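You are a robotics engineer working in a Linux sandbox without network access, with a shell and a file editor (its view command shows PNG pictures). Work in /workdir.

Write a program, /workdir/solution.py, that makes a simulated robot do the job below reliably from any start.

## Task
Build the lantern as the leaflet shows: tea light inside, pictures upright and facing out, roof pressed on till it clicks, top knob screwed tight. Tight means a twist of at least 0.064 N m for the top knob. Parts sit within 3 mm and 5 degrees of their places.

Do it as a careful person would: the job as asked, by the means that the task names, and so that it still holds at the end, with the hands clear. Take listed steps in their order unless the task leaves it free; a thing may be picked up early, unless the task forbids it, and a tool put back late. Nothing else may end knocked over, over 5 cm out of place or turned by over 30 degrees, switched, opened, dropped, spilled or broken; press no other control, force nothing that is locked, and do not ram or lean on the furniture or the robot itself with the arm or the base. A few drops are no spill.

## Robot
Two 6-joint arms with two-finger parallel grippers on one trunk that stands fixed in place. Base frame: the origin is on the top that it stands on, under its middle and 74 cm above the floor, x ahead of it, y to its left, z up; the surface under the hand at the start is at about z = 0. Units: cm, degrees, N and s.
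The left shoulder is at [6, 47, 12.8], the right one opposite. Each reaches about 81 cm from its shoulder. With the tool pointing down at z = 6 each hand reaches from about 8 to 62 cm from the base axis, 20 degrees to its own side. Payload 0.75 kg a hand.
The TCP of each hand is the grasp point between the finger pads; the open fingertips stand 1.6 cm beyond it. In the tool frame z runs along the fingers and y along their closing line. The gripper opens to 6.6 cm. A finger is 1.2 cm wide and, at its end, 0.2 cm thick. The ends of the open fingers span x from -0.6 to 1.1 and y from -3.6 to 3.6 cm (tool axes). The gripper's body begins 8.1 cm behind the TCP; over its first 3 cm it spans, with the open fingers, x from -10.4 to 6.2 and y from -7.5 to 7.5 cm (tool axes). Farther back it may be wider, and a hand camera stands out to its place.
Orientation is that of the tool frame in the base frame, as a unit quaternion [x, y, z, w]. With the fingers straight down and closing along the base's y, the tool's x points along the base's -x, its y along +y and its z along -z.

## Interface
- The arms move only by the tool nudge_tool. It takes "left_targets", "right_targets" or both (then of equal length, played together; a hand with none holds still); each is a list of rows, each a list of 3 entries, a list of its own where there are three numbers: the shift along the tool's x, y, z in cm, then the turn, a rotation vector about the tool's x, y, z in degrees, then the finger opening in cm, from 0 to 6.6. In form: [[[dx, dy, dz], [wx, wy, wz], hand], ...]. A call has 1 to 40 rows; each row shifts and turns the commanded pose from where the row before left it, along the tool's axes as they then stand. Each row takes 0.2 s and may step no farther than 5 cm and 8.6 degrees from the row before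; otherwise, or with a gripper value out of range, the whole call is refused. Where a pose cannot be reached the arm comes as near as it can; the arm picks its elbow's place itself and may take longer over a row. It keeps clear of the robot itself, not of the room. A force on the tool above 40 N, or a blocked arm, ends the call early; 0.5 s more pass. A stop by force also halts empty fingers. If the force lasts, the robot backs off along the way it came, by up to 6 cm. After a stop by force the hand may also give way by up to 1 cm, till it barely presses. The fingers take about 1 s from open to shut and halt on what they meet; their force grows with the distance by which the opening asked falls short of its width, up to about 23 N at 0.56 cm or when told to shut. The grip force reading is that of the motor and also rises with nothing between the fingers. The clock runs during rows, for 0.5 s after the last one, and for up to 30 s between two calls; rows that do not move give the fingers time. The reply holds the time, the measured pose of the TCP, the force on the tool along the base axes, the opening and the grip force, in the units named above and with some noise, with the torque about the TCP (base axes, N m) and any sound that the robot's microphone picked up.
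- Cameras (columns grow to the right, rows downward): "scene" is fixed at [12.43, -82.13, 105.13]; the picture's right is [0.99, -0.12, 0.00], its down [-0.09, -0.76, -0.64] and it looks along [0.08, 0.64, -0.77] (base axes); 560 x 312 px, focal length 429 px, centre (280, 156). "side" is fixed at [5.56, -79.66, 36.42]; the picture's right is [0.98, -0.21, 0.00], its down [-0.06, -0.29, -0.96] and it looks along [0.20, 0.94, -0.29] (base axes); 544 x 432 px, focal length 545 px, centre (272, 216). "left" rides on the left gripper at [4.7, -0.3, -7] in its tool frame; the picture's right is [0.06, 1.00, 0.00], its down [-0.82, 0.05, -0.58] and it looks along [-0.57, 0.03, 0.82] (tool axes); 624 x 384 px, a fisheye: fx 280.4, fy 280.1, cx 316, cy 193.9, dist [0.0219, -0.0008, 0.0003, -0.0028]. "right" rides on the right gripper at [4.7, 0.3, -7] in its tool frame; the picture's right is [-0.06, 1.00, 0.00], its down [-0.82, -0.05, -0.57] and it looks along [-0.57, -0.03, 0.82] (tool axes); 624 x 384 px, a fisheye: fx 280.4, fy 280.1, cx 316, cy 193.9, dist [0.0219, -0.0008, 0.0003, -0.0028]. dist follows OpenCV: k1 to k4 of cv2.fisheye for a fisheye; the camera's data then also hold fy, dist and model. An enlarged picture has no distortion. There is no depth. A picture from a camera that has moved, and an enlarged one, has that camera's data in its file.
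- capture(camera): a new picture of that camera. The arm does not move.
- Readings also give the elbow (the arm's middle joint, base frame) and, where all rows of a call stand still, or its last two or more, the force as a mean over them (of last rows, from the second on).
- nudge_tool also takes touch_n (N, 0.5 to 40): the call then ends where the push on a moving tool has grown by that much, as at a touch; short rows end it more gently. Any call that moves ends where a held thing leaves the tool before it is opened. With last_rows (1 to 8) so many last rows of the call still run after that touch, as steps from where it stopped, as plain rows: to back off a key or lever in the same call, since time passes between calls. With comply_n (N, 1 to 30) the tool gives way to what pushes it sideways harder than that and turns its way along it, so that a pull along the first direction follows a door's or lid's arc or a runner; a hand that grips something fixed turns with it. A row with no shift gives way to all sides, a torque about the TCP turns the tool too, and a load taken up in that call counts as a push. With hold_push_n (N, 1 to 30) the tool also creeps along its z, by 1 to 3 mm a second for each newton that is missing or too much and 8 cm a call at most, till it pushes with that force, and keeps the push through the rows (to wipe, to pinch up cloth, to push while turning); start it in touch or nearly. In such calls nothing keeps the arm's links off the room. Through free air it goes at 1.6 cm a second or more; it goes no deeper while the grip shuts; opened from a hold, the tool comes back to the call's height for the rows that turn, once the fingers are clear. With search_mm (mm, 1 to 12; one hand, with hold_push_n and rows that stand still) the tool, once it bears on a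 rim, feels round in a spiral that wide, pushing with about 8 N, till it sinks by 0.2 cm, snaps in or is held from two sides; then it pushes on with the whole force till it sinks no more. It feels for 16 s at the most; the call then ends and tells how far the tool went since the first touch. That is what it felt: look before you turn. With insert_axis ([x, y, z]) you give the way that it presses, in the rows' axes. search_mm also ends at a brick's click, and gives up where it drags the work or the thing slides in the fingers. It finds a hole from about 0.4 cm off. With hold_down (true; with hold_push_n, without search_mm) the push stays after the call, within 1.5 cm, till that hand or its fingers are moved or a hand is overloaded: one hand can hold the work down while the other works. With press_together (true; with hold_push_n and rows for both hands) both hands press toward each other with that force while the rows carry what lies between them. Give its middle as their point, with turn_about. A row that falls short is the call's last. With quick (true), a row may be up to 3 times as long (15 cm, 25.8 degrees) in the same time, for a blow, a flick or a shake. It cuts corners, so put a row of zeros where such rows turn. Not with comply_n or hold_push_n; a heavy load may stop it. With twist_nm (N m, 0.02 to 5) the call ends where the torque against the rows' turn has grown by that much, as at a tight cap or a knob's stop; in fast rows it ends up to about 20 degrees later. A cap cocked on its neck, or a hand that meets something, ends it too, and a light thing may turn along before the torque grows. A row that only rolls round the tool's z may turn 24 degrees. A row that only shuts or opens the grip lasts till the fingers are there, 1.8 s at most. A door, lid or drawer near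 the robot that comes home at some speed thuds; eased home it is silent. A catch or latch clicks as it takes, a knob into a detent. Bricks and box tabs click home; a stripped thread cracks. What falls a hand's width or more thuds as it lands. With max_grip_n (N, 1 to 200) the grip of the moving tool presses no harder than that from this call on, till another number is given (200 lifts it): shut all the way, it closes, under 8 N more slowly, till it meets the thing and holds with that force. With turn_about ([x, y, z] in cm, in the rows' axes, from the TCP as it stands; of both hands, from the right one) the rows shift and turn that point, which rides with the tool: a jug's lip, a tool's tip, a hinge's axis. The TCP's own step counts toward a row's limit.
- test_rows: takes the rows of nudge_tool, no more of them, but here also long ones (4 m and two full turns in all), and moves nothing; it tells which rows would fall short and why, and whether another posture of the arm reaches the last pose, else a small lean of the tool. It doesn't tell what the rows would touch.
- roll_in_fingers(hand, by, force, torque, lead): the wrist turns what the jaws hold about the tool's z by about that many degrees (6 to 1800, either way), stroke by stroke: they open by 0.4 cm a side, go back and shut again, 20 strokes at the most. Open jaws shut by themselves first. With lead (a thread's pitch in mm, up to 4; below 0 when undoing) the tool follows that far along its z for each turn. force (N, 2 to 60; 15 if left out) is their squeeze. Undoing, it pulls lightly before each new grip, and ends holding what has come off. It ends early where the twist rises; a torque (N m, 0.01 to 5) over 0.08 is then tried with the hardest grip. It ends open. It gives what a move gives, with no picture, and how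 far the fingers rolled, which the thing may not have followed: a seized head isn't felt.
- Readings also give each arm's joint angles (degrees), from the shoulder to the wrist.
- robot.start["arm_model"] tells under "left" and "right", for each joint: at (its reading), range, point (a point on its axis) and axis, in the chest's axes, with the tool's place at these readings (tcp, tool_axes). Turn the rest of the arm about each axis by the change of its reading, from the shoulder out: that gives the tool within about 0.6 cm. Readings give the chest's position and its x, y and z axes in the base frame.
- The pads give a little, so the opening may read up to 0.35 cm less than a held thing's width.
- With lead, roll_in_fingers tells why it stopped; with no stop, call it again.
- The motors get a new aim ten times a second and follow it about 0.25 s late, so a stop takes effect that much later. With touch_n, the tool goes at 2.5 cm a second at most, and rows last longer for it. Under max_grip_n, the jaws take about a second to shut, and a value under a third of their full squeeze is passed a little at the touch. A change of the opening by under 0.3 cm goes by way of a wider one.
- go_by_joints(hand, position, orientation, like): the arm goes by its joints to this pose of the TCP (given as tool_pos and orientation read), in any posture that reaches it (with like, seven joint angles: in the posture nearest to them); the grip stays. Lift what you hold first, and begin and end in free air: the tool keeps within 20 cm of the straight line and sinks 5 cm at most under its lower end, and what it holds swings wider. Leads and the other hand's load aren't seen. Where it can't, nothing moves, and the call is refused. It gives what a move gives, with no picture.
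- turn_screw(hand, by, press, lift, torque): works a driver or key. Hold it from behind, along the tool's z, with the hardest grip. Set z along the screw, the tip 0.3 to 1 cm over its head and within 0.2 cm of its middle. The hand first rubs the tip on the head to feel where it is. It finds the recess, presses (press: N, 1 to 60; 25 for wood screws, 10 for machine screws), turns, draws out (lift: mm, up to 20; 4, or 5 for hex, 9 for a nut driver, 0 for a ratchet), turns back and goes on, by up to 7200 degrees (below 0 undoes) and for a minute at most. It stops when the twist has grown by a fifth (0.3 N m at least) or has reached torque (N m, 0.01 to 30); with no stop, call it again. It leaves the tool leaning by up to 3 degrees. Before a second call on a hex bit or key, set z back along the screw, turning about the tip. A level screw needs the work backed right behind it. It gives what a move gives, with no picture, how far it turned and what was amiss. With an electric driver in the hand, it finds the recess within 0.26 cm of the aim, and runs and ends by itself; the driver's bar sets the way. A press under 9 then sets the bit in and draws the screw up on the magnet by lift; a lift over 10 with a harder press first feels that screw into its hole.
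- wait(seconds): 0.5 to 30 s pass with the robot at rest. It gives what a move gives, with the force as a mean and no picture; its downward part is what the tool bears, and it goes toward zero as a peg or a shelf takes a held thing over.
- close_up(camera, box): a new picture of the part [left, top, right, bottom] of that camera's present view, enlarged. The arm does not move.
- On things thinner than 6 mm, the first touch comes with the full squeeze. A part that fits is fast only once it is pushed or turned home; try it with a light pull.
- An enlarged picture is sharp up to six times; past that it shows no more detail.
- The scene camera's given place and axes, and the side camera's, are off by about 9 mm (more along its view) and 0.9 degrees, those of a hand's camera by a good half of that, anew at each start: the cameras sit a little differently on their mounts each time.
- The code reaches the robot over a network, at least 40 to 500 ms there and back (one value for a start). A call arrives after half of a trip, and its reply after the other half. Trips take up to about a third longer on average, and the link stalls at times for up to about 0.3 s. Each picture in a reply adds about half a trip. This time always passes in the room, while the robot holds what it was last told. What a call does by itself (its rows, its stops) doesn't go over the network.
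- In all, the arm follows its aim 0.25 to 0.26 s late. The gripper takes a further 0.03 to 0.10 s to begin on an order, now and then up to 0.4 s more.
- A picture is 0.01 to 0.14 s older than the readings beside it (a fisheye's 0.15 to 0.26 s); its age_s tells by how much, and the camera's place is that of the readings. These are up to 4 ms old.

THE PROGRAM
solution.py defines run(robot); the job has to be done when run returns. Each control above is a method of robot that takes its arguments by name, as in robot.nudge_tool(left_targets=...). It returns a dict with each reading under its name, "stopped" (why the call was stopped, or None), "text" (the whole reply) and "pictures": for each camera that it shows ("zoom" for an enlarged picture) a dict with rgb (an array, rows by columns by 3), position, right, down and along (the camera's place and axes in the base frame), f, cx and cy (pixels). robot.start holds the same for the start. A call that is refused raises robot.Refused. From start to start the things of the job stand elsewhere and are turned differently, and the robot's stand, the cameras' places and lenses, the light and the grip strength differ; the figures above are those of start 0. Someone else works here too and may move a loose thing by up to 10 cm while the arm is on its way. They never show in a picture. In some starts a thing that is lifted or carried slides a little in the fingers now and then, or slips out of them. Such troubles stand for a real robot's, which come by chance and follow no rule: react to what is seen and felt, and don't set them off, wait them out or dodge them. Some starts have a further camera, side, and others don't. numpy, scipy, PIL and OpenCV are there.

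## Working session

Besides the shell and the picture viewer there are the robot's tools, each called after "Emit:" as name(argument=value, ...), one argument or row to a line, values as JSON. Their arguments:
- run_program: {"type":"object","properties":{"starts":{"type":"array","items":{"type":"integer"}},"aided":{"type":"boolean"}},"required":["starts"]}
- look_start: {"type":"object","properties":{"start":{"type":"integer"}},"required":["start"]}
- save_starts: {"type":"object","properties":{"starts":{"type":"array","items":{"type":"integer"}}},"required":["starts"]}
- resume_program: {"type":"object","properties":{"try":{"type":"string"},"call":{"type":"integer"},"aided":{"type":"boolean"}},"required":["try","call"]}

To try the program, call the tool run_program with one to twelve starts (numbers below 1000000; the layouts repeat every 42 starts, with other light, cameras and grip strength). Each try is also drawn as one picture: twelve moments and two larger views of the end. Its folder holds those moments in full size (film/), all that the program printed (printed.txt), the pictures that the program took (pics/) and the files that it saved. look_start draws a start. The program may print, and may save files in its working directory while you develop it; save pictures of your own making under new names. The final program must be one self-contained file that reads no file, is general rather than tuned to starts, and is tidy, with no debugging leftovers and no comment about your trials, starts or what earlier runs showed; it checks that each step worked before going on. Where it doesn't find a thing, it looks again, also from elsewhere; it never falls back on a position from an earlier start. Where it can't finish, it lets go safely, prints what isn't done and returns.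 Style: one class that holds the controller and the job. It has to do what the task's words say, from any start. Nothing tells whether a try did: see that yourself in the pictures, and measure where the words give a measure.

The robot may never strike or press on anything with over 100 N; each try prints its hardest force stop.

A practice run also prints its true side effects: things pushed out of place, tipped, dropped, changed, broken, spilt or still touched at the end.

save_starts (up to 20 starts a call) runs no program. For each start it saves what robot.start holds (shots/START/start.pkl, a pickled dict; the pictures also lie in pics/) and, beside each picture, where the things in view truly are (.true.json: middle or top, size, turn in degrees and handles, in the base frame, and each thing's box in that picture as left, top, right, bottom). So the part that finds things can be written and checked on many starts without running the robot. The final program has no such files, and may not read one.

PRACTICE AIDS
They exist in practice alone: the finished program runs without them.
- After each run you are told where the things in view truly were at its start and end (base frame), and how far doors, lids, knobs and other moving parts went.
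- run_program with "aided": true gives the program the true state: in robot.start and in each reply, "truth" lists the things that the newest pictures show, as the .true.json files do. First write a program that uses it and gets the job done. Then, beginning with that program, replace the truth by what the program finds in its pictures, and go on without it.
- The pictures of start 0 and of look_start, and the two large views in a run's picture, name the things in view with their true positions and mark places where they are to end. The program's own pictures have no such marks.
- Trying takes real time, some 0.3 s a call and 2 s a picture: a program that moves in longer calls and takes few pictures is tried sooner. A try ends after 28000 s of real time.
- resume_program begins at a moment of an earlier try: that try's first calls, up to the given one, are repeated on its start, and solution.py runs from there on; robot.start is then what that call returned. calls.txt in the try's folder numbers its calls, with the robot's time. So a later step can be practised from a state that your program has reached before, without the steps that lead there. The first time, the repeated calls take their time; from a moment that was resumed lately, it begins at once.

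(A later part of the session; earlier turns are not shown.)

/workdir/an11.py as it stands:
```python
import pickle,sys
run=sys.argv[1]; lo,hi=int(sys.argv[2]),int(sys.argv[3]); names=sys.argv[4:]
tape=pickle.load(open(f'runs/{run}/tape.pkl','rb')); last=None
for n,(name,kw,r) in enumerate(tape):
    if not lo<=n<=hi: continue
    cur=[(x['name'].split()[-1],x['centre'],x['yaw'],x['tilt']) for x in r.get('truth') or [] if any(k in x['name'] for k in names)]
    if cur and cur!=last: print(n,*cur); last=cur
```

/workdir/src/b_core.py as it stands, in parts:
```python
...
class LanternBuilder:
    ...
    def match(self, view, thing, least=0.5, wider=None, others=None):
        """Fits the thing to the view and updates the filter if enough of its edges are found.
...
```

```bash
cd /workdir && grep -nE "^##|Setback|W\[|twists|heard|TRUE top" runs/030_start6/printed.txt | awk -F: '$1>480' | cut -c1-170 | head -32; python3 an11.py 030_start6 345 412 knob | cut -c1-120 | head -50
```

```text
487:Setback: the roof is not where it was
495:   TRUE top knob [26.0, 1.6, 1.7] yaw -104.0 tilt 0
517:   TRUE top knob [26.0, 1.6, 1.7] yaw -104.0 tilt 0
521:## [280] grasp roof left at [ 31.2   33.02  -0.    -0.01   0.   -21.9 ] grip [  0.35   0.     4.56   0.   180.     0.  ]
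545:   W[303] roof True [ 0.37 -0.07  3.53 -0.19 -0.78  1.36] hand [0.4  0.02 4.42] [ -0.2    0.11 -57.3 ]
546:## [303] line_up
556:   W[309] roof True [-0.01  0.01  1.16  0.18  0.04  0.17] hand [0.39 0.02 4.42] [ -0.21   0.12 -57.3 ]
560:  [313] nudge_tool: None heard: snap
568:## [320] leave [-0.   -0.06  0.06 -0.75 -0.05  0.15]
576:   W[325] roof True [ 0.    0.03  0.05  0.04 -0.1   0.18] hand [0.42 0.18 9.01] [  0.2    0.43 -57.29]
584:   TRUE top knob [26.0, 1.6, 1.7] yaw -104.0 tilt 0
586:## [325] grasp top knob left at [ 26.08   1.3    0.     0.    -0.01 150.  ] grip [ -0.17   0.     1.95   0.   170.     0.  ]
604:## [343] set_down [ 29.   0.   0.   0.   0. 180.]
622:## [363] grasp top knob left at [  29.    0.    0.   -0.   -0. -135.] grip [  0.1    0.     1.86   0.   180.     0.  ]
648:   W[386] top knob True [ 0.12 -0.08  3.54 -0.36 -2.77 -0.72] hand [0.08 0.01 2.1 ] [  2.37   0.13 -57.25]
649:## [386] line_up
659:   W[390] top knob True [-0.01 -0.06  1.47  0.31 -0.55  0.13] hand [0.07 0.01 2.12] [  2.22   0.2  -57.25]
668:## [399] stroke knob [-0.03  0.31  5.52 -0.1  -0.08] tips [0.04 0.39 6.08] lag [-0.   -0.21  0.3 ]
669:  [410] nudge_tool: None heard: thud
670:     twists -4 1 3 1 3 3 -2 -2 3 tips [0.08 0.23 6.04] tight False
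671:   TRUE top knob [11.7, 23.5, 2.7] yaw 155.0 tilt 44
679:   TRUE top knob [11.7, 23.5, 2.7] yaw 155.0 tilt 44
688:   W[413] top knob False [ 0.23  0.19  1.06 -0.26 -0.   -0.17] hand [-0.04 -0.08  2.46] [ -1.63  -1.75 -57.25]
697:Setback: the top knob has come off
705:   TRUE top knob [11.5, 26.9, 1.7] yaw 146.0 tilt 0
724:   TRUE top knob [11.5, 26.9, 1.7] yaw 146.0 tilt 0
733:   TRUE top knob [11.5, 26.9, 1.7] yaw 146.0 tilt 0
735:## [417] grasp top knob left at [11.71 27.06 -0.   -0.    0.   -0.  ] grip [  0.1    0.     1.86   0.   180.     0.  ]
762:   W[440] top knob True [ 0.14  0.03  3.71 -0.37 -0.52 -0.08] hand [0.09 0.01 1.89] [ -0.06  -0.03 -57.3 ]
763:## [440] line_up
775:   W[446] top knob True [-0.    0.01  1.71 -0.22 -0.06  0.12] hand [0.09 0.01 1.89] [ -0.05   0.16 -57.3 ]
782:## [453] stroke knob [ 0.02 -0.01  5.33 -0.17  0.38] tips [0.08 0.06 5.66] lag [ 0.01  0.08 -0.41]
345 ('knob', [29.1, 0.2, 6.0], -75.0, 1)
346 ('knob', [29.3, 0.0, 5.5], -75.0, 1)
347 ('knob', [29.3, 0.1, 4.5], -74.0, 1)
348 ('knob', [29.2, 0.2, 4.0], -74.0, 1)
349 ('knob', [29.2, 0.2, 3.8], -74.0, 1)
350 ('knob', [29.1, 0.2, 3.6], -74.0, 1)
351 ('knob', [29.1, 0.2, 3.4], -74.0, 1)
352 ('knob', [29.1, 0.3, 3.0], -74.0, 1)
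353 ('knob', [29.1, 0.3, 2.6], -74.0, 1)
354 ('knob', [29.2, 0.2, 2.4], -74.0, 1)
355 ('knob', [29.1, 0.2, 2.1], -74.0, 1)
356 ('knob', [29.1, 0.2, 1.8], -74.0, 1)
357 ('knob', [29.1, 0.2, 1.7], -75.0, 1)
358 ('knob', [29.1, 0.2, 1.7], -75.0, 0)
359 ('knob', [29.1, 0.1, 1.7], -74.0, 0)
379 ('knob', [29.2, 0.0, 1.7], -74.0, 0)
380 ('knob', [29.0, 0.4, 1.7], -74.0, 1)
381 ('knob', [29.1, 0.3, 5.0], -74.0, 1)
382 ('knob', [16.1, 1.3, 21.1], 97.0, 2)
383 ('knob', [14.6, 0.1, 18.8], 122.0, 2)
387 ('knob', [14.4, -0.1, 17.4], 122.0, 1)
388 ('knob', [14.5, 0.0, 16.7], 123.0, 1)
391 ('knob', [14.5, 0.1, 16.5], 123.0, 1)
392 ('knob', [14.5, 0.1, 16.3], 122.0, 0)
393 ('knob', [14.5, 0.0, 16.2], 122.0, 0)
394 ('knob', [14.5, 0.0, 16.1], 122.0, 0)
395 ('knob', [14.5, 0.0, 16.1], 123.0, 0)
399 ('knob', [14.5, 0.3, 16.3], 123.0, 1)
401 ('knob', [14.4, 0.3, 16.4], 93.0, 2)
402 ('knob', [14.4, 0.4, 16.4], 63.0, 2)
403 ('knob', [14.5, 0.4, 16.4], 33.0, 2)
404 ('knob', [14.5, 0.4, 16.4], 3.0, 3)
405 ('knob', [14.6, 0.4, 16.4], -27.0, 3)
406 ('knob', [14.6, 0.4, 16.4], -57.0, 3)
407 ('knob', [14.7, 0.3, 16.4], -87.0, 3)
408 ('knob', [14.7, 0.3, 16.3], -117.0, 3)
409 ('knob', [14.7, 0.2, 16.3], -147.0, 2)
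410 ('knob', [11.7, 23.5, 2.7], 155.0, 44)
411 ('knob', [11.5, 26.9, 1.7], 146.0, 0)
```

```bash
cd /workdir && sed -n 649,668p runs/030_start6/printed.txt | grep -v " m\[" | cut -c1-150; for s in 3 7 8 13 12; do echo "-- $s"; n=$(grep -n "stroke knob" runs/030_start$s/printed.txt | head -1 | cut -d: -f1); sed -n "$((n-6)),$((n+2))p" runs/030_start$s/printed.txt | cut -c1-150; done
```

```text
## [386] line_up
    st[387] -0.98 off [-0.12 -0.07  2.12  0.32 -1.84 -0.36] lag [-0.02  0.17  0.44] F [1.6, -11.6, 4.3] 2.46
    st[388] -0.20 off [ 0.   -0.1   1.45  0.36 -0.82  0.09] lag [-0.1   0.19  0.9 ] F [3.3, -15.7, 1.7] 2.46
   W[390] top knob True [-0.01 -0.06  1.47  0.31 -0.55  0.13] hand [0.07 0.01 2.12] [  2.22   0.2  -57.25]
    st[391] -0.25 off [ 0.05  0.01  1.25  0.42 -0.61  0.14] lag [-0.11  0.14  0.86] F [2.8, -16.0, 2.9] 2.46
    st[392] -0.25 off [ 0.02  0.04  1.02 -0.08  0.17 -0.15] lag [-0.07  0.12  0.85] F [3.2, -15.2, 4.0] 2.46
    st[393] -0.25 off [-0.01  0.06  0.92 -0.18  0.22 -0.14] lag [-0.03  0.1   0.7 ] F [3.2, -15.1, 3.9] 2.46
    st[394] -0.25 off [-0.03  0.04  0.92 -0.32  0.43 -0.13] lag [-0.02  0.11  0.45] F [2.8, -12.1, 6.3] 2.46
    st[395] -0.25 off [-0.03  0.04  0.91 -0.42  0.48 -0.02] lag [-0.01  0.1   0.21] F [1.0, -8.9, 3.7] 2.46
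    st[396] -0.25 off [-0.04  0.03  0.91 -0.62  0.59 -0.01] lag [-0.    0.11 -0.04] F [2.1, -9.8, 9.5] 2.46
    st[397] -0.25 off [-0.05  0.01  0.91 -0.67  0.75 -0.01] lag [-0.    0.11 -0.27] F [0.7, -8.6, 11.1] 2.46
    st[398] -0.25 off [-0.05  0.01  0.91 -0.77  0.8  -0.  ] lag [ 0.01  0.11 -0.52] F [1.7, -8.8, 12.3] 2.46
## [399] stroke knob [-0.03  0.31  5.52 -0.1  -0.08] tips [0.04 0.39 6.08] lag [-0.   -0.21  0.3 ]
-- 3
    st[379] -0.25 off [-0.06  0.01  1.19  0.05  0.44  0.13] lag [-0.04  0.13 -0.46] F [1.4, -2.5, 3.5] 2.46
    st[380] -0.25 off [-0.01 -0.01  1.04  0.18  0.22  0.13] lag [-0.06  0.13 -0.57] F [-0.6, -0.2, 4.0] 2.46
    st[381] -0.25 off [-0.03  0.01  0.89  0.09  0.28 -0.05] lag [-0.04  0.14 -0.67] F [0.7, -2.2, 6.8] 2.46
  [382] nudge_tool: None heard: pop
    st[382] -0.25 off [-0.09  0.04  0.86 -0.08  0.25 -0.05] lag [ 0.02  0.2  -0.89] F [1.7, -4.6, 11.8] 2.46
    st[383] -0.25 off [-0.09  0.02  0.83 -0.26  0.38 -0.06] lag [ 0.03  0.21 -1.12] F [1.1, -3.0, 14.7] 2.46
## [384] stroke knob [-0.   -0.09  5.37 -0.2   0.31] tips [0.07 0.08 5.66] lag [ 0.02  0.21 -0.82]
     twists 2 5 2 1 5 5 1 1 7 tips [0.08 0.19 5.19] tight False
   TRUE top knob [24.6, 5.0, 16.0] yaw -175.0 tilt 0
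-- 7
    st[860] -0.25 off [ 0.02 -0.04  1.24 -0.19  0.04 -0.15] lag [-0.1   0.01 -0.26] F [0.6, -2.3, 4.2] 2.46
    st[861] -0.25 off [ 0.02  0.02  0.99 -0.03  0.06 -0.12] lag [-0.08 -0.01 -0.25] F [0.6, -2.0, 4.1] 2.46
    st[862] -0.25 off [-0.01  0.07  0.9  -0.08 -0.05  0.05] lag [-0.01 -0.01 -0.42] F [3.1, -4.2, 10.4] 2.46
  [863] nudge_tool: None heard: pop
    st[863] -0.25 off [-0.04  0.07  0.86 -0.36  0.15  0.07] lag [ 0.02  0.   -0.63] F [2.5, -6.3, 13.4] 2.46
    st[864] -0.25 off [-0.04  0.06  0.86 -0.36  0.15  0.07] lag [ 0.03  0.01 -0.88] F [0.3, -2.1, 13.7] 2.46
## [865] stroke knob [-0.01  0.02  5.35 -0.26 -0.08] tips [0.01 0.05 5.51] lag [ 0.03  0.02 -0.45]
     twists 0 5 4 5 6 4 5 6 5 tips [0.01 0.03 5.04] tight False
   TRUE top knob [24.5, 5.0, 16.0] yaw -12.0 tilt 0
-- 8
    st[375] -0.25 off [ 0.03 -0.04  1.4  -0.01 -0.06  0.4 ] lag [-0.01  0.12 -0.63] F [0.7, -1.7, 2.9] 2.49
    st[376] -0.25 off [-0.02  0.    1.17  0.05  0.18 -0.29] lag [ 0.02  0.14 -0.65] F [-0.5, -1.1, 4.7] 2.49
    st[377] -0.25 off [0.01 0.03 0.89 0.14 0.11 0.01] lag [ 0.04  0.12 -0.63] F [0.6, -0.9, 3.1] 2.49
    st[378] -0.25 off [-0.01  0.    0.84  0.05  0.17  0.1 ] lag [ 0.03  0.12 -0.83] F [0.8, -2.6, 10.2] 2.49
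  [379] nudge_tool: None heard: pop
    st[379] -0.25 off [-0.05 -0.01  0.79 -0.05  0.24  0.09] lag [ 0.04  0.16 -1.03] F [1.3, -4.2, 14.0] 2.49
## [380] stroke knob [ 0.06 -0.03  5.32 -0.07  0.27] tips [0.1  0.06 5.52] lag [ 0.04  0.16 -0.75]
     twists 4 4 2 4 4 4 5 5 0 tips [0.02 0.04 5.15] tight False
   TRUE top knob [24.6, 4.9, 16.0] yaw -38.0 tilt 0
-- 13
    st[344] -0.25 off [-0.02  0.03  0.83  0.04 -0.26  0.04] lag [-0.09  0.06  0.42] F [4.2, -11.8, 6.5] 2.44
  [345] nudge_tool: None heard: pop
    st[345] -0.25 off [-0.04  0.03  0.8  -0.15 -0.14 -0.04] lag [-0.07  0.07  0.2 ] F [3.6, -9.8, 9.9] 2.45
    st[346] -0.25 off [-0.06  0.04  0.81 -0.4   0.29 -0.17] lag [-0.05  0.07 -0.05] F [3.4, -10.5, 10.7] 2.45
    st[347] -0.25 off [-0.06 -0.    0.8  -0.63  0.58 -0.04] lag [-0.07  0.09 -0.29] F [3.5, -9.5, 12.4] 2.45
    st[348] -0.25 off [-0.07 -0.    0.8  -0.76  0.79 -0.06] lag [-0.06  0.1  -0.54] F [2.9, -8.1, 12.7] 2.45
## [349] stroke knob [-0.02  0.13  5.36 -0.79  0.15] tips [0.06 0.24 5.56] lag [-0.02 -0.03  0.29]
     twists 2 1 1 7 4 8 3 0 4 4 tips [-0.07  0.18  5.39] tight False
   TRUE top knob [19.6, 0.1, 16.0] yaw 113.0 tilt 0
-- 12
    st[403] -0.25 off [-0.02 -0.05  1.44 -0.05  0.33 -0.01] lag [-0.17 -0.02 -0.52] F [0.0, -3.1, 3.6] 2.46
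    st[404] -0.25 off [ 0.05 -0.07  1.16  0.04  0.01 -0.  ] lag [-0.25 -0.04 -0.49] F [-1.3, 5.0, -0.2] 2.46
    st[405] -0.25 off [ 0.1  -0.05  0.94  0.14 -0.05  0.01] lag [-0.3  -0.09 -0.52] F [1.4, -2.1, 3.1] 2.46
    st[406] -0.25 off [-0.03  0.    0.85  0.08 -0.16 -0.14] lag [-0.24 -0.04 -0.68] F [-0.5, -2.3, 4.8] 2.46
    st[407] -0.25 off [-0.06 -0.    0.84 -0.16  0.11 -0.12] lag [-0.23 -0.01 -0.92] F [1.7, -7.3, 13.9] 2.46
    st[408] -0.25 off [-0.07 -0.    0.84 -0.3   0.32 -0.11] lag [-0.21 -0.   -1.17] F [1.8, -6.9, 14.2] 2.46
## [409] stroke knob [ 0.01  0.03  5.36 -0.58  0.21] tips [0.07 0.12 5.62] lag [-0.21 -0.01 -0.72]
     twists 3 4 3 4 1 4 1 2 1 tips [0.03 0.18 5.25] tight False
   TRUE top knob [19.5, 0.0, 16.1] yaw 109.0 tilt 0
```

```bash
cd /workdir && cat > an12.py <<'EOF'
import re,glob,numpy as np
for f in sorted(glob.glob('runs/03*/printed.txt')+glob.glob('runs/027*/printed.txt')):
    prev=None; free=[]; stuck=[]
    for l in open(f):
        m=re.match(r'\s+st\[(\d+)\]\s+(\S+) off \[(.*?)\] lag \[(.*?)\] F \[(.*?)\] (\S+)',l)
        if not m: continue
        n,rise=int(m[1]),float(m[2]); off=np.array(m[3].split(),float); lag=np.array(m[4].split(),float); F=np.array(m[5].split(','),float)
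        if prev and prev[0]==n-1 and rise<0:
            if prev[1][2]-off[2]>0.6*-rise: free.append((F[2],lag[2]))
        prev=n,off
    if free:
        a=np.array(free); print(f[5:-12],len(a),'Fz',np.percentile(a[:,0],(0,5,50,95,99,100)).round(1),'lag',np.percentile(a[:,1],(0,5,50,95,100)).round(1))
EOF
python3 an12.py; grep -h "leave \[" runs/030_start{3,6,7,8,9,10,11,12,13,15}/printed.txt | awk '{gsub(/[\[\]]/," "); printf "%s ", $6} NR%6==0 {print ""}'
```

```text
027_start1 137 Fz [-1.2  2.1  3.5  4.4  6.1  8.8] lag [-0.8 -0.6 -0.4  0.   0.5]
027_start18 159 Fz [ 0.3  2.   3.9  4.9  5.2 10.4] lag [-0.5 -0.5 -0.3  0.1  0.3]
027_start2 131 Fz [0.4 1.6 3.6 4.6 6.9 7.6] lag [-0.8 -0.6 -0.3  0.6  1. ]
027_start5 144 Fz [-0.4  1.1  3.3  4.4  6.7  8.3] lag [-0.7 -0.6 -0.4  0.5  0.9]
030_start10 189 Fz [-2.4  1.7  3.6  4.7  5.4  9.3] lag [-0.8 -0.6 -0.2  0.8  1.2]
030_start11 151 Fz [-2.2 -0.4  3.6  4.9  5.4  9. ] lag [-0.9 -0.6 -0.3  0.6  1.1]
030_start12 168 Fz [-0.2  1.3  3.4  4.5  5.7  8. ] lag [-0.8 -0.7 -0.4  0.3  0.8]
030_start13 160 Fz [-2.1  1.1  3.4  4.5  4.9  6.7] lag [-0.7 -0.6 -0.2  1.   1.5]
030_start14 69 Fz [-3.7 -1.7  3.2  5.5 11.6 11.7] lag [-0.9 -0.6 -0.4  0.6  0.8]
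030_start15 161 Fz [0.7 2.  3.7 4.8 5.1 5.2] lag [-0.8 -0.6 -0.4  0.7  0.9]
030_start3 151 Fz [-1.   1.2  3.3  4.8  6.   8.6] lag [-0.8 -0.6 -0.4  0.7  1. ]
030_start6 176 Fz [-0.8  1.8  3.7  4.8  6.1  6.7] lag [-0.6 -0.5 -0.4  0.6  1. ]
030_start7 240 Fz [-2.2  0.7  3.4  4.7  7.4  9. ] lag [-0.6 -0.5 -0.2  0.8  1.1]
030_start8 152 Fz [-0.8  1.4  3.5  4.6  5.3  7. ] lag [-0.7 -0.6 -0.4  0.7  1.3]
030_start9 167 Fz [-1.2  0.8  3.2  4.3  5.5  6.6] lag [-0.7 -0.5 -0.3  0.8  1.7]
0.2 0.08 0.13 0.21 0.28 -0.04 
0.03 0.11 0.13 0.09 0.15 0.06 
0.09 0.08 0.08 0.17 0.21 0. 
0.21 0.09 0.13 0.1 0.12 -0.01 
0.06 0.1 0.04 0.09 0.11 -0.01 
0.04 0.12 0.03 0.04 0.12 0.02 
0.07 0.09 0.09 0.12 0.23 -0.03 
0.07 0.12 0.11 0.18 0.12 -0. 
0.03 0.09 0.06 0.02 0.06 0.02 
0.09 0.14 0.11 0.17 0.18 -0.02 
```

```bash
cd /workdir && for s in 3 6 7 8 9 10 11 12 13 15; do echo "-- $s $(grep -c '## .*line_up' runs/030_start$s/printed.txt) lineups; NO: $(grep ' NO ' runs/030_start$s/printed.txt | awk '{print $4}' | sort | uniq -c | tr -s ' \n' ' ')"; awk '/leave \[/{f=1} f&&/W\[/{print; f=0}' runs/030_start$s/printed.txt | grep -v "tea light" | cut -d']' -f2 | cut -c1-60 | tr '\n' '|'; echo; done
```

```text
-- 3 7 lineups; NO:  6 frame 3 panel 1 rack 1 tea 1 top 
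 panel True [ 0.04 -0.06  0.03 -0.16 -0.24  0.32| panel True [-0.02 -0.02  0.06 -0.02 -0.04 -0.  | panel True [-0.06  0.03  0.07 -0.3   0.11  0.11| panel True [-0.11 -0.6   0.    0.43  2.16  0.14| roof True [-0.04  0.01 -0.01  0.06 -0.25  0.08|
-- 6 8 lineups; NO:  1 frame 2 nest 3 panel 3 rack 1 roof 1 tea 2 top 
 panel True [-0.   -0.05  0.08 -0.01 -0.09  0.02| panel True [-0.02  0.03  0.08  0.08  0.08 -0.02| panel True [ 0.01  0.06  0.09  0.13 -0.09 -0.21| panel True [-0.06 -0.12  0.1   0.11  0.16  0.02| roof True [ 0.    0.03  0.05  0.04 -0.1   0.18|
-- 7 31 lineups; NO:  1 frame 1 panel 3 tea 
 panel True [ 0.03 -0.01  0.04  0.19  0.04 -0.17| panel True [-0.04  0.06  0.08  0.29  0.12  0.07| panel True [-0.03  0.02  0.1   0.19 -0.17  0.01| panel True [ 0.   -0.1   0.17 -0.23 -0.31 -0.12| roof True [-0.04 -0.06  0.04 -0.02 -0.    0.22|
-- 8 8 lineups; NO:  1 frame 2 panel 2 rack 
 panel True [-0.02 -0.07  0.02  0.13  0.39 -0.09| panel True [-0.02 -0.02  0.07  0.29 -0.21  0.05| panel True [-0.06 -0.08  0.07 -0.32  0.26  0.26| panel True [ 0.02 -0.03  0.1  -0.17  0.23  0.34| roof True [ 0.01 -0.01  0.03  0.09 -0.25 -0.02|
-- 9 7 lineups; NO:  2 fingers 1 nest 2 panel 2 rack 
 panel True [ 0.02 -0.02  0.07 -0.13 -0.08  0.01| panel True [ 0.07 -0.18  0.06  0.06 -0.55  0.13| panel True [-0.07 -0.05  0.07 -0.28  0.1   0.08| panel True [ 0.01 -0.01  0.11  0.19 -0.17  0.02| roof True [-0.   -0.02  0.1   0.22 -0.02  0.49|
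-- 10 7 lineups; NO:  1 fingers 1 frame 4 panel 3 rack 1 tea 
 panel True [ 0.03  0.02  0.07 -0.03 -0.29  0.03| panel True [-0.06  0.04  0.05  0.28 -0.05  0.32| panel True [ 0.08 -0.11  0.12 -0.24  0.25 -0.06| panel True [-0.1   0.1  -0.04 -1.08  0.47  0.26| roof True [-0.    0.01  0.05  0.22 -0.19 -0.12|
-- 11 7 lineups; NO:  3 frame 3 nest 6 panel 7 rack 2 tea 
 panel True [-0.05  0.07  0.04 -0.09  0.1   0.64| panel True [-0.04  0.03  0.04  0.02  0.06 -0.03| panel True [ 0.02 -0.13  0.08  0.09 -0.42 -0.34| panel True [ 0.06 -0.25  0.2   0.18 -0.61  0.14| roof True [-0.01  0.04  0.07  0.07 -0.1   0.08|
-- 12 7 lineups; NO:  1 fingers 4 frame 
 panel True [ 0.05  0.05  0.07 -0.03 -0.18  0.19| panel True [ 0.01  0.04  0.06  0.17 -0.19  0.29| panel True [ 0.   -0.02  0.09 -0.21 -0.32  0.27| panel True [-0.09 -0.05  0.08 -0.2   0.13 -0.03| roof True [-0.03 -0.07 -0.    0.06  0.04  0.5 |
-- 13 7 lineups; NO:  3 frame 2 nest 1 rack 2 tea 
 panel True [-0.01  0.05  0.07  0.22  0.05  0.31| panel True [-0.01  0.    0.07  0.25 -0.03  0.33| panel True [-0.01  0.03  0.06  0.08  0.17 -0.14| panel True [-0.02 -0.02  0.12  0.33 -0.25  0.18| roof True [-0.03 -0.03 -0.01  0.14 -0.07  0.21|
-- 15 7 lineups; NO:  1 frame 2 panel 2 rack 2 tea 
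 panel True [ 0.03 -0.03  0.04 -0.03 -0.09  0.01| panel True [-0.03  0.02  0.07 -0.08 -0.03  0.01| panel True [-0.08 -0.01  0.08 -0.13  0.02 -0.02| panel True [ 0.02 -0.58  0.12 -2.27 -0.03  2.42| roof True [-0.01 -0.04  0.03  0.06 -0.07  0.11|
```

```bash
cd /workdir && wc -l src/*.py && cat src/a_head.py
```

```text
  437 src/a_head.py
  445 src/b_core.py
  437 src/c_job.py
  104 src/d_dev.py
    3 src/e_script.py
 1426 total
"""Builds the lantern: tea light, four picture panels, roof and top knob.

The arms' readings are too coarse for the grooves, so one Kalman filter holds the joint errors,
the camera mounts and the pose of every part, and is fed by fitting solid models of the parts to
the edges in the pictures. One hand works while the other one's camera watches from the side.
Lengths are in cm, poses are 4 x 4 matrices, twists are (shift, rotation vector in radians).
"""
import re
from itertools import permutations, product
from types import SimpleNamespace as Record

import cv2
import numpy as np
from numpy.linalg import inv, norm
from scipy.spatial import ConvexHull
from scipy.spatial.transform import Rotation

DEG = np.pi / 180


# ---------------------------------------------------------------- poses and arm kinematics

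def exp(twist):
    pose = np.eye(4)
    pose[:3, :3] = cv2.Rodrigues(np.array(twist[3:], float))[0]
    pose[:3, 3] = twist[:3]
    return pose


def log(pose):
    return np.r_[pose[:3, 3], Rotation.from_matrix(pose[:3, :3]).as_rotvec()]


def shift(x=0.0, y=0.0, z=0.0):
    return exp([x, y, z, 0, 0, 0])


def turn(x=0.0, y=0.0, z=0.0):
    return exp([0, 0, 0, x * DEG, y * DEG, z * DEG])


def rigid(position, rotation):
    return exp(np.r_[position, rotation.as_rotvec()])


def apply(pose, points):
    return points @ pose[:3, :3].T + pose[:3, 3]


def adjoint(pose):
    """Matrix that takes a twist in the pose's own axes to the axes that the pose is given in."""
    axes = pose[:3, :3]
    return np.block([[axes, np.cross(pose[:3, 3], axes.T).T], [np.zeros((3, 3)), axes]])


def downward(yaw, lean=0.0):
    """Tool pointing down, its camera facing yaw; lean swings the fingers the way it faces."""
    return turn(z=yaw) @ turn(y=180 - lean)


def forward(arm, angles):
    """Tool pose, the twist of each joint (as columns) and a point on each joint's axis."""
    pose, points, axes = np.eye(4), np.empty((6, 3)), np.empty((6, 3))
    for i, (point, axis) in enumerate(zip(arm.points, arm.axes)):
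        points[i], axes[i] = apply(pose, point), pose[:3, :3] @ axis
        joint = np.eye(4)
        joint[:3, :3] = cv2.Rodrigues(axis * (angles[i] - arm.zero[i]))[0]
        joint[:3, 3] = point - joint[:3, :3] @ point
        pose = pose @ joint
    return pose @ arm.tool, np.r_[np.cross(points, axes).T, axes.T], points


def inverse(arm, goal, angles):
    """Joint angles next to the given ones that put the tool at goal, or None."""
    weights = np.array([1, 1, 1, 20, 20, 20.0])
    for _ in range(20):
        pose, twists, _ = forward(arm, angles)
        back = inv(pose)
        error = log(back @ goal) * weights
        if norm(error) < 2e-3:
            return angles
        slope = adjoint(back) @ twists * weights[:, None]
        step = np.linalg.solve(slope.T @ slope + 0.01 * np.eye(6), slope.T @ error)
        angles = angles + np.clip(step, -0.5, 0.5)
    return None


def levers(arm, angles):
    """How hard the hand's weight pulls at each joint; about 1 at the shoulder."""
    pose, twists, _ = forward(arm, angles)
    x, y, _ = apply(pose, np.array([0, 0, -8.0]))
    return twists.T @ [0, 0, -1, -y, x, 0] / 30


# ---------------------------------------------------------------- solid models of the parts

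BLACK, GREY, ORANGE, WHITE, RED, BRASS, BENCH = range(7)
UNKNOWN, HIDDEN = -1, -2


def box(x, y, z):
    return np.array(list(product(x, y, z)), float)


def square(*levels):
    return np.concatenate([box((-half, half), (-half, half), [z]) for half, z in levels])


def lathe(*levels, sides=24):
    angles = np.arange(sides) * 2 * np.pi / sides
    return np.array([[r * np.cos(a), r * np.sin(a), z] for r, z in levels for a in angles])


def rim(x, y, z, count=24):
    """Points along a level rectangle."""
    points = lathe((1, 0), sides=count)
    return points / np.abs(points).max(1, keepdims=True) * [x, y, 0] + [0, 0, z]


def model(*solids, probes=(), yaws=(0,)):
    """A part made of convex (corners, colour) solids, with sample points along its edges.

    probes are (colour, points) by which the part is spotted on the bench at any of the yaws.
    """
    planes, samples = [], []
    for corners, _ in solids:
        hull = ConvexHull(corners)
        faces = hull.equations
        face = (np.abs(faces[:, None] - faces).max(2) < 1e-5).argmax(1)
        planes.append(faces[np.unique(face)])
        for i, neighbours in enumerate(hull.neighbors):
            for opposite, j in enumerate(neighbours):
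                if j > i and face[i] != face[j]:
                    a, b = corners[np.delete(hull.simplices[i], opposite)]
                    length = norm(b - a)
                    count = int(np.ceil(4 * np.sqrt(length)))
                    samples += [np.r_[a + (k + 0.5) / count * (b - a), (b - a) / length,
                                      faces[i, :3], faces[j, :3]] for k in range(count)]
    points, runs, front, back = np.split(np.array(samples), 4, axis=1)
    corners = np.concatenate([corners for corners, _ in solids])
    middle = (corners.min(0) + corners.max(0)) / 2
    return Record(planes=np.concatenate(planes), first=np.cumsum([0] + [len(p) for p in planes[:-1]]),
                  colours=np.array([colour for _, colour in solids]), points=points, runs=runs,
                  front=front, back=back, middle=middle, radius=norm(corners - middle, axis=1).max(),
                  corners=corners, probes=probes, yaws=yaws)


FLOOR, POST_TOP, GROOVE = 1.78, 9.8, 3.83
PANEL_HEIGHT = 7.9
QUARTERS = (0, 90, 180, 270)
POST = (((3.47, 4.4), (3.47, 4.4)), ((4.04, 4.4), (3.04, 3.47)),
        ((3.04, 3.47), (4.04, 4.4)), ((3.04, 3.62), (3.04, 3.62)))
NEST = model((square((6.19, 0), (6.19, 0.39)), GREY),
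             *[(apply(turn(z=yaw), box((4.47, 4.97), (-4.97, 4.97), (0.39, 1.15))), GREY) for yaw in QUARTERS])
FRAME = model((square((4.4, 0.39), (4.4, FLOOR)), BLACK), (lathe((2.27, FLOOR), (2.27, 2.25)), BLACK),
              *[(box(x, y, (FLOOR, POST_TOP)) * [a, b, 1], BLACK)
                for x, y in POST for a in (1, -1) for b in (1, -1)],
              probes=((BLACK, np.r_[rim(1, 1, FLOOR, 8), rim(3.3, 3.3, FLOOR)]),
                      (GREY, rim(5.5, 5.5, 0.4)), (BENCH, rim(7.2, 7.2, 0))), yaws=range(-45, 45, 15))
RACK = model((box((-1.98, 1.98), (-8.93, 8.93), (0, 0.4)), ORANGE),
             *[(box(x, (-8.55, 8.55), (0.4, 2.1)), ORANGE) for x in ((-0.7, -0.2), (0.2, 0.7))],
             probes=((ORANGE, box((-1, 0, 1), np.linspace(-8, 8, 9), [0.6])),
                     (BENCH, np.r_[rim(3.2, 10.2, 0), box((-1, 0, 1), (-10, 10), [0])])),
             yaws=range(-90, 90, 10))
PANEL = model((box((-0.15, 0.15), (-3.4, 3.4), (0, PANEL_HEIGHT)), WHITE))
LIGHT = model((lathe((1.85, 0), (1.85, 1.76)), WHITE),
              (lathe((0.27, 1.76), (0.53, 2.54), (0.34, 3.32), (0.03, 4), sides=12), BRASS),
              probes=((WHITE, lathe((1.2, 1.3), sides=12)), (BENCH, lathe((3.3, 0.9), sides=16))))
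ROOF = model((square((4.9, 0), (4.9, 0.9)), RED), (square((4.74, 0.9), (1.48, 2.79)), RED),
             (square((1.48, 2.79), (1.48, 4.5)), RED), (lathe((0.36, 4.5), (0.36, 5.5), sides=12), RED),
             probes=((RED, np.r_[rim(1, 1, 2, 8), rim(4.1, 4.1, 0.6)]), (BENCH, rim(6, 6, 0.4))),
             yaws=range(-45, 45, 15))
KNOB = model((lathe((1.29, 0), (1.29, 1.11), (0.45, 1.79)), BRASS),
             (lathe((0.45, 1.79), (0.81, 2.45), (0.6, 3.02), (0.1, 3.4), sides=16), BRASS),
             probes=((BRASS, lathe((0.6, 0.9), sides=8)), (BENCH, lathe((2.7, 0.9), sides=16))))
LEAFLET = model((np.r_[box((0, 19), (-21, 21), [0]), box([13.5], (-21, 21), [26.5])], WHITE),
                probes=((WHITE, box([0.7], np.linspace(-20, 20, 15), [1.4])),
                        (BENCH, box([-1.5], np.linspace(-20, 20, 15), [0])),
                        (BENCH, box([1], (-25, -23, 23, 25), [0]))), yaws=range(-45, 46, 4))
TRUNK = model((lathe((4.8, 0), (4.8, 9), sides=12), HIDDEN),
              (np.r_[lathe((3, 9), sides=12), lathe((3, 70), sides=12) - [15, 0, 0]], HIDDEN))
COLUMN = model((lathe((8, 0), (6, 17), sides=12), HIDDEN))

# The fingers in tool axes, shut: as they are, and padded for masking them out of pictures.
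PINCH = np.array([0.35, 0, 1.56])
FINGER = np.r_[box((-0.16, 0.88), (-0.02, 0.01), [1.56]), box((-2.18, 2), (0.56, 2.48), [-4])]
PADDED = np.r_[box((-0.5, 1.15), (-0.15, 0.3), [1.8]), box((-2.8, 2.6), (0.3, 3.2), (-4, -6.3))]
MASKS = {side: model((PADDED * [1, side, 1], HIDDEN)) for side in (1, -1)}
HAND_MASK = model((box((-3, 3), (-7.7, 7.7), (-13, -6.3)), HIDDEN), (box((-10.6, 6.4), (-3, 3), (-22, -6.3)), HIDDEN))
# Spheres (x, y, z, radius) in tool axes that cover a finger and the rest of the hand.
FINGER_BALLS = np.array([[0.35, 0.1, 1.05, 0.55], [0.3, 0.5, -0.3, 0.9], [0.2, 0.9, -2.2, 1.5],
                         [0, 1.3, -5, 2.2]])
HAND_BALLS = np.array([[0, y, -10.6, 3] for y in (-5, -2.5, 0, 2.5, 5)] + [
    [-7.6, 0, -11, 3.2], [-4, 0, -13, 3], [4.7, 0, -7.6, 1.6], [0, 0, -15, 4], [0, 0, -20, 5]])


def distance(thing, points):
    """Rough signed distance from each point to a placed model."""
    planes = thing.model.planes
    heights = apply(inv(thing.pose), points) @ planes[:, :3].T + planes[:, 3]
    return np.maximum.reduceat(heights, thing.model.first, 1).min(1)


# ---------------------------------------------------------------- pictures

# Ranges of brightness, red against blue and green against both, with the bench as the reference.
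PALETTE = np.array([[(-3, -0.45), (-0.3, 0.25), (-0.1, 0.1)],
                    [(-0.5, 0.45), (-0.2, 0.15), (-0.1, 0.1)],
                    [(-1.5, 0.6), (0.9, 3), (-0.25, 0.3)],
                    [(-0.35, 1.2), (-0.15, 0.35), (-0.1, 0.12)],
                    [(-2, 0.6), (0.35, 3), (-1, -0.15)],
                    [(-1.2, 0.8), (0.5, 3), (0.2, 1)],
                    [(-0.7, 0.4), (-0.6, -0.24), (-0.1, 0.1)]], np.float32)
LEEWAY = np.array([0.15, 0.08, 0.06], np.float32)
BENCH_RGB = np.array([95, 118, 145], np.float32)
GRID = box(np.arange(-15, 62, 0.75), np.arange(-62, 65, 0.75), [0])


def make_view(picture, gain):
    """A picture with its lens, balanced on the bench's blue (by gain where too little shows)."""
    rgb = picture["rgb"].astype(np.float32)
    pixels = rgb[::4, ::4].reshape(-1, 3)
    blue = pixels[(pixels[:, 2] > 1.15 * pixels[:, 0]) & (pixels[:, 2] > 55)]
    if len(blue) > 0.1 * len(pixels):
        gain = BENCH_RGB / np.median(blue, 0)
    smooth = cv2.GaussianBlur(rgb * gain, (0, 0), 0.7)
    red, green, blue = np.log(smooth + 15).transpose(2, 0, 1)
    tones = np.dstack([(red + green + blue) / 3 - np.log(BENCH_RGB + 15).mean(), red - blue,
                       green - (red + blue) / 2])
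    axes = Rotation.from_matrix(np.c_[picture["right"], picture["down"], picture["along"]])
    return Record(pose=rigid(picture["position"], axes), smooth=smooth, tones=tones, gain=gain,
                  focal=np.array([picture["f"], picture.get("fy", picture["f"])]),
                  centre=np.array([picture["cx"], picture["cy"]]) - 0.5, maps={},
                  fisheye=picture["dist"] if picture.get("model") == "fisheye" else None,
                  size=np.array(rgb.shape[1::-1]))


def bend(view, angle):
    return np.polyval(np.r_[view.fisheye[::-1], 1], angle ** 2)


def project(view, points):
    local = (points - view.pose[:3, 3]) @ view.pose[:3, :3]
    flat, depth = local[..., :2], local[..., 2:]
    if view.fisheye is None:
        return view.centre + view.focal * flat / np.maximum(depth, 1e-3)
    radius = norm(flat, axis=-1, keepdims=True) + 1e-9
    angle = np.minimum(np.arctan2(radius, depth), 1.5)
    return view.centre + view.focal * flat * angle * bend(view, angle) / radius


def rays(view, pixels):
    flat = (pixels - view.centre) / view.focal
    radius = norm(flat, axis=1, keepdims=True) + 1e-9
    angle = np.arctan(radius)
    if view.fisheye is not None:
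        for _ in range(5):
            angle = radius / bend(view, angle)
    return np.c_[flat / radius * np.sin(angle), np.cos(angle)] @ view.pose[:3, :3].T


def likeness(tones, colour):
    excess = tones - np.clip(tones, PALETTE[colour, :, 0], PALETTE[colour, :, 1])
    return np.exp(-0.5 * ((excess / LEEWAY) ** 2).sum(-1))


def colour_map(view, colour):
    if colour not in view.maps:
        view.maps[colour] = likeness(view.tones, colour)
    return view.maps[colour]


def lookup(image, pixels, outside=0.0):
    column, row = np.rint(np.moveaxis(pixels, -1, 0)).astype(int)
    inside = (column >= 0) & (row >= 0) & (column < image.shape[1]) & (row < image.shape[0])
    return np.where(inside, image[row * inside, column * inside], outside)


def spot(views, part):
    """(score, pose) of the places on the bench whose colours suit the part, best first."""
    def seen(colour, points):
        pixels = [project(view, points) for view in views]
        shown, bench = (np.max([lookup(colour_map(view, c), at, outside) for view, at in zip(views, pixels)], 0)
                        for c, outside in ((colour, 0.3), (BENCH, 0.0)))
        return shown if colour == BENCH else shown * (1 - bench)

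    colour, points = part.probes[0]
    near = GRID[seen(colour, GRID + points.mean(0)) > 0.35]
    scores = np.ones((len(part.yaws), len(near)))
    for score, yaw in zip(scores, part.yaws):
        for colour, points in part.probes:
            alive = score > 0.3
            score[alive] *= seen(colour, near[alive, None] + apply(turn(z=yaw), points)).mean(1)
    found = []
    while scores.size and scores.max() > 0.3 and len(found) < 4:
        i, j = np.unravel_index(scores.argmax(), scores.shape)
        found.append((scores[i, j], shift(*near[j]) @ turn(z=part.yaws[i])))
        scores[:, norm(near - near[j], axis=1) < part.radius + 1] = 0
    return found


def cast(things, origin, directions):
    """Depth, colour, face normal and index of the thing that each ray meets first."""
    count = len(directions)
    depth, normal = np.full(count, np.inf), np.zeros((count, 3))
    colour, owner = np.full(count, UNKNOWN), np.full(count, -1)
    for index, thing in enumerate(things):
        part = thing.model
        middle = apply(thing.pose, part.middle) - origin
        close = np.flatnonzero((directions @ middle) ** 2 > middle @ middle - part.radius ** 2)
        if not len(close):
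            continue
        normals = part.planes[:, :3] @ thing.pose[:3, :3].T
        rate = directions[close] @ normals.T + 1e-12
        reach = -(normals @ (origin - thing.pose[:3, 3]) + part.planes[:, 3]) / rate
        entries = np.where(rate < 0, reach, -np.inf)
        enter = np.maximum.reduceat(entries, part.first, 1)
        leave = np.minimum.reduceat(np.where(rate > 0, reach, np.inf), part.first, 1)
        enter[(enter > leave) | (enter < 0)] = np.inf
        nearest = enter.min(1)
        wins = nearest < depth[close]
        hit = close[wins]
        depth[hit], owner[hit], colour[hit] = nearest[wins], index, part.colours[enter[wins].argmin(1)]
        normal[hit] = normals[(entries[wins] == nearest[wins, None]).argmax(1)]
    return depth, colour, normal, owner


def outline(view, part, pose, others):
    """The part's visible edge points, their normals in the picture and the colours on both sides."""
    things = [Record(model=part, pose=pose)] + others
    origin = view.pose[:3, 3]
    sight = part.points - apply(inv(pose), origin)
    front, back = (part.front * sight).sum(1) < 0, (part.back * sight).sum(1) < 0
    pixels = project(view, apply(pose, part.points))
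    run = project(view, apply(pose, part.points + 0.01 * part.runs)) - pixels
    keep = ((front != back) | (front & ((part.front * part.back).sum(1) < 0.85)))
    keep &= (pixels > 4).all(1) & (pixels < view.size - 5).all(1)
    keep &= norm(run, axis=1) * norm(sight, axis=1) > 0.002 * view.focal[0]
    pixels, run, far = pixels[keep], run[keep], norm(sight[keep], axis=1)
    across = run[:, ::-1] * [-1, 1] / norm(run, axis=1, keepdims=True)
    depth = cast(things, origin, sight[keep] @ pose[:3, :3].T / far[:, None])[0]
    left_depth, left, left_face, left_owner = cast(things, origin, rays(view, pixels - 1.5 * across))
    right_depth, right, right_face, right_owner = cast(things, origin, rays(view, pixels + 1.5 * across))
    seen = (depth > far - 0.05) & ((left_owner == 0) | (right_owner == 0))
    seen &= (left != HIDDEN) & (right != HIDDEN)
    seen &= (left != right) | ((left_face * right_face).sum(1) < 0.9) | (np.maximum(left_depth, right_depth) > far + 2)
    return Record(points=part.points[keep][seen], across=across[seen], left=left[seen], right=right[seen])


def pixel_slopes(view, pose, points):
    """Pixels of a part's points, and how they move with a twist of the part."""
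    pixels = project(view, apply(pose, points))
    moved = [project(view, apply(pose @ exp(1e-4 * twist), points)) for twist in np.eye(6)]
    return pixels, (np.stack(moved, 2) - pixels[..., None]) / 1e-4


def side_likeness(tones, colour, opposite):
    """How well tones suit one side of an edge; an unknown side is bench, or unlike the other side."""
    own = likeness(tones, np.where(colour == UNKNOWN, BENCH, colour)[:, None])
    unlike = 0.6 * (1 - likeness(tones, opposite[:, None]))
    return np.where((colour == UNKNOWN)[:, None], np.maximum(own, unlike), own)


def edge_peaks(view, edge, pixels, reach):
    """Offsets and weights of the colour steps along each edge point's normal."""
    gap = 4 if view.fisheye is not None else 6
    steps = np.arange(-2 * reach - gap, 2 * reach + gap + 1) / 2
    x, y = (pixels[:, None] + steps[:, None] * edge.across[:, None]).astype(np.float32).transpose(2, 0, 1)
    tones, smooth = (cv2.remap(image, x, y, cv2.INTER_LINEAR, borderMode=cv2.BORDER_REPLICATE)
                     for image in (view.tones, view.smooth))
    slope = norm(smooth[:, gap + 2:2 - gap] - smooth[:, gap - 2:-2 - gap], axis=2)
    before, after = np.roll(slope, 1, 1), np.roll(slope, -1, 1)
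    peak = (slope >= before) & (slope > after)
    peak[:, [0, -1]] = False
    fraction = 0.5 * (before - after) / np.minimum(before - 2 * slope + after, -1e-6)
    left, right = tones[:, :-2 * gap], tones[:, 2 * gap:]
    weight = peak * np.clip((norm(left - right, axis=2) - 0.05) / 0.2, 0, 1) * np.clip(slope / 8, 0, 1)
    weight *= 0.05 + side_likeness(left, edge.left, edge.right)
    weight *= 0.05 + side_likeness(right, edge.right, edge.left)
    return steps[gap:-gap] + 0.5 * np.clip(fraction, -0.5, 0.5), weight


def rough_fit(view, part, pose, others, prior):
    """Twist of the part that best matches the colours, by a grid over what is least certain."""
    twist, root, span = np.zeros(6), np.linalg.cholesky(prior), 3.0
    while True:
        edge = outline(view, part, pose @ exp(twist), others)
        border = np.flatnonzero(edge.left != edge.right)
        if len(border) < 8:
            return twist
        border = border[::len(border) // 150 + 1]
        pixels, slopes = pixel_slopes(view, pose @ exp(twist), edge.points[border])
        _, spread, axes = np.linalg.svd(slopes.reshape(-1, 6) @ root / np.sqrt(len(border)), False)
        if span * spread[0] < 5:
            return twist
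        step = max(span * spread[0] / 10, 1.5)
        counts = (np.minimum(span * spread[0], 3 * spread[:3]) / step).astype(int)
        grid = box(*[np.arange(-n, n + 1) * step / s for n, s in zip(counts, spread)])
        tries = grid @ axes[:3] @ root.T
        moved = pixels + np.einsum("nak,tk->tna", slopes, tries)
        score = np.ones(moved.shape[:2])
        for sign, sides, opposites in ((-1, edge.left, edge.right), (1, edge.right, edge.left)):
            beside = moved + sign * (1 + 0.6 * step) * edge.across[border]
            for colour, opposite in set(zip(sides[border], opposites[border])):
                image = colour_map(view, BENCH if colour == UNKNOWN else colour)
                if colour == UNKNOWN:
                    image = np.maximum(image, 0.6 * (1 - colour_map(view, opposite)))
                these = (sides[border] == colour) & (opposites[border] == opposite)
                score[:, these] *= lookup(cv2.GaussianBlur(image, (0, 0), 0.4 * step), beside[:, these], 0.4)
        unlikely = (np.linalg.solve(root, (twist + tries).T) ** 2).sum(0)
        twist = twist + tries[(score.mean(1) - 0.004 * unlikely).argmax()]
        span /= 5


def fit(view, part, pose, others, prior):
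    """Twist that lays the part's edges on the picture's, its covariance and the share of them found."""
    twist, stiffness = rough_fit(view, part, pose, others, prior), inv(prior)
    far = norm(apply(pose, part.middle) - view.pose[:3, 3])
    blur = max(0.8 * max(1, view.focal[0] / 600) ** 0.5, 0.028 * view.focal[0] / max(far, 10))
    for stage, width in enumerate(blur * np.array([6, 5, 4, 3, 2.5, 2, 1.5, 1.2, 1, 1, 1])):
        if stage % 4 == 0:
            edge = outline(view, part, pose @ exp(twist), others)
        border = edge.left != edge.right
        if border.sum() < 8:
            return twist, prior, 0.0
        pixels, slopes = pixel_slopes(view, pose @ exp(twist), edge.points)
        slopes = np.einsum("nak,na->nk", slopes, edge.across)
        widths = np.minimum(width, blur + 1.5 * np.sqrt((slopes @ prior * slopes).sum(1)))
        offsets, weights = edge_peaks(view, edge, pixels, int(3 * width + 2))
        weights = weights * np.exp(-0.5 * (offsets / widths[:, None]) ** 2)
        total = weights.sum(1) + 1e-9
        found = total / (total + 0.15)
        trust = found * np.where(border, 1, 0.4) / widths ** 2 * min(1, 120 / len(pixels))
        curvature = slopes.T @ (slopes * trust[:, None]) + stiffness
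        pull = slopes.T @ (trust * (weights * offsets).sum(1) / total) - stiffness @ twist
        twist = twist + np.linalg.solve(curvature, pull)
    return twist, inv(curvature), found[border].mean() / 0.88
```

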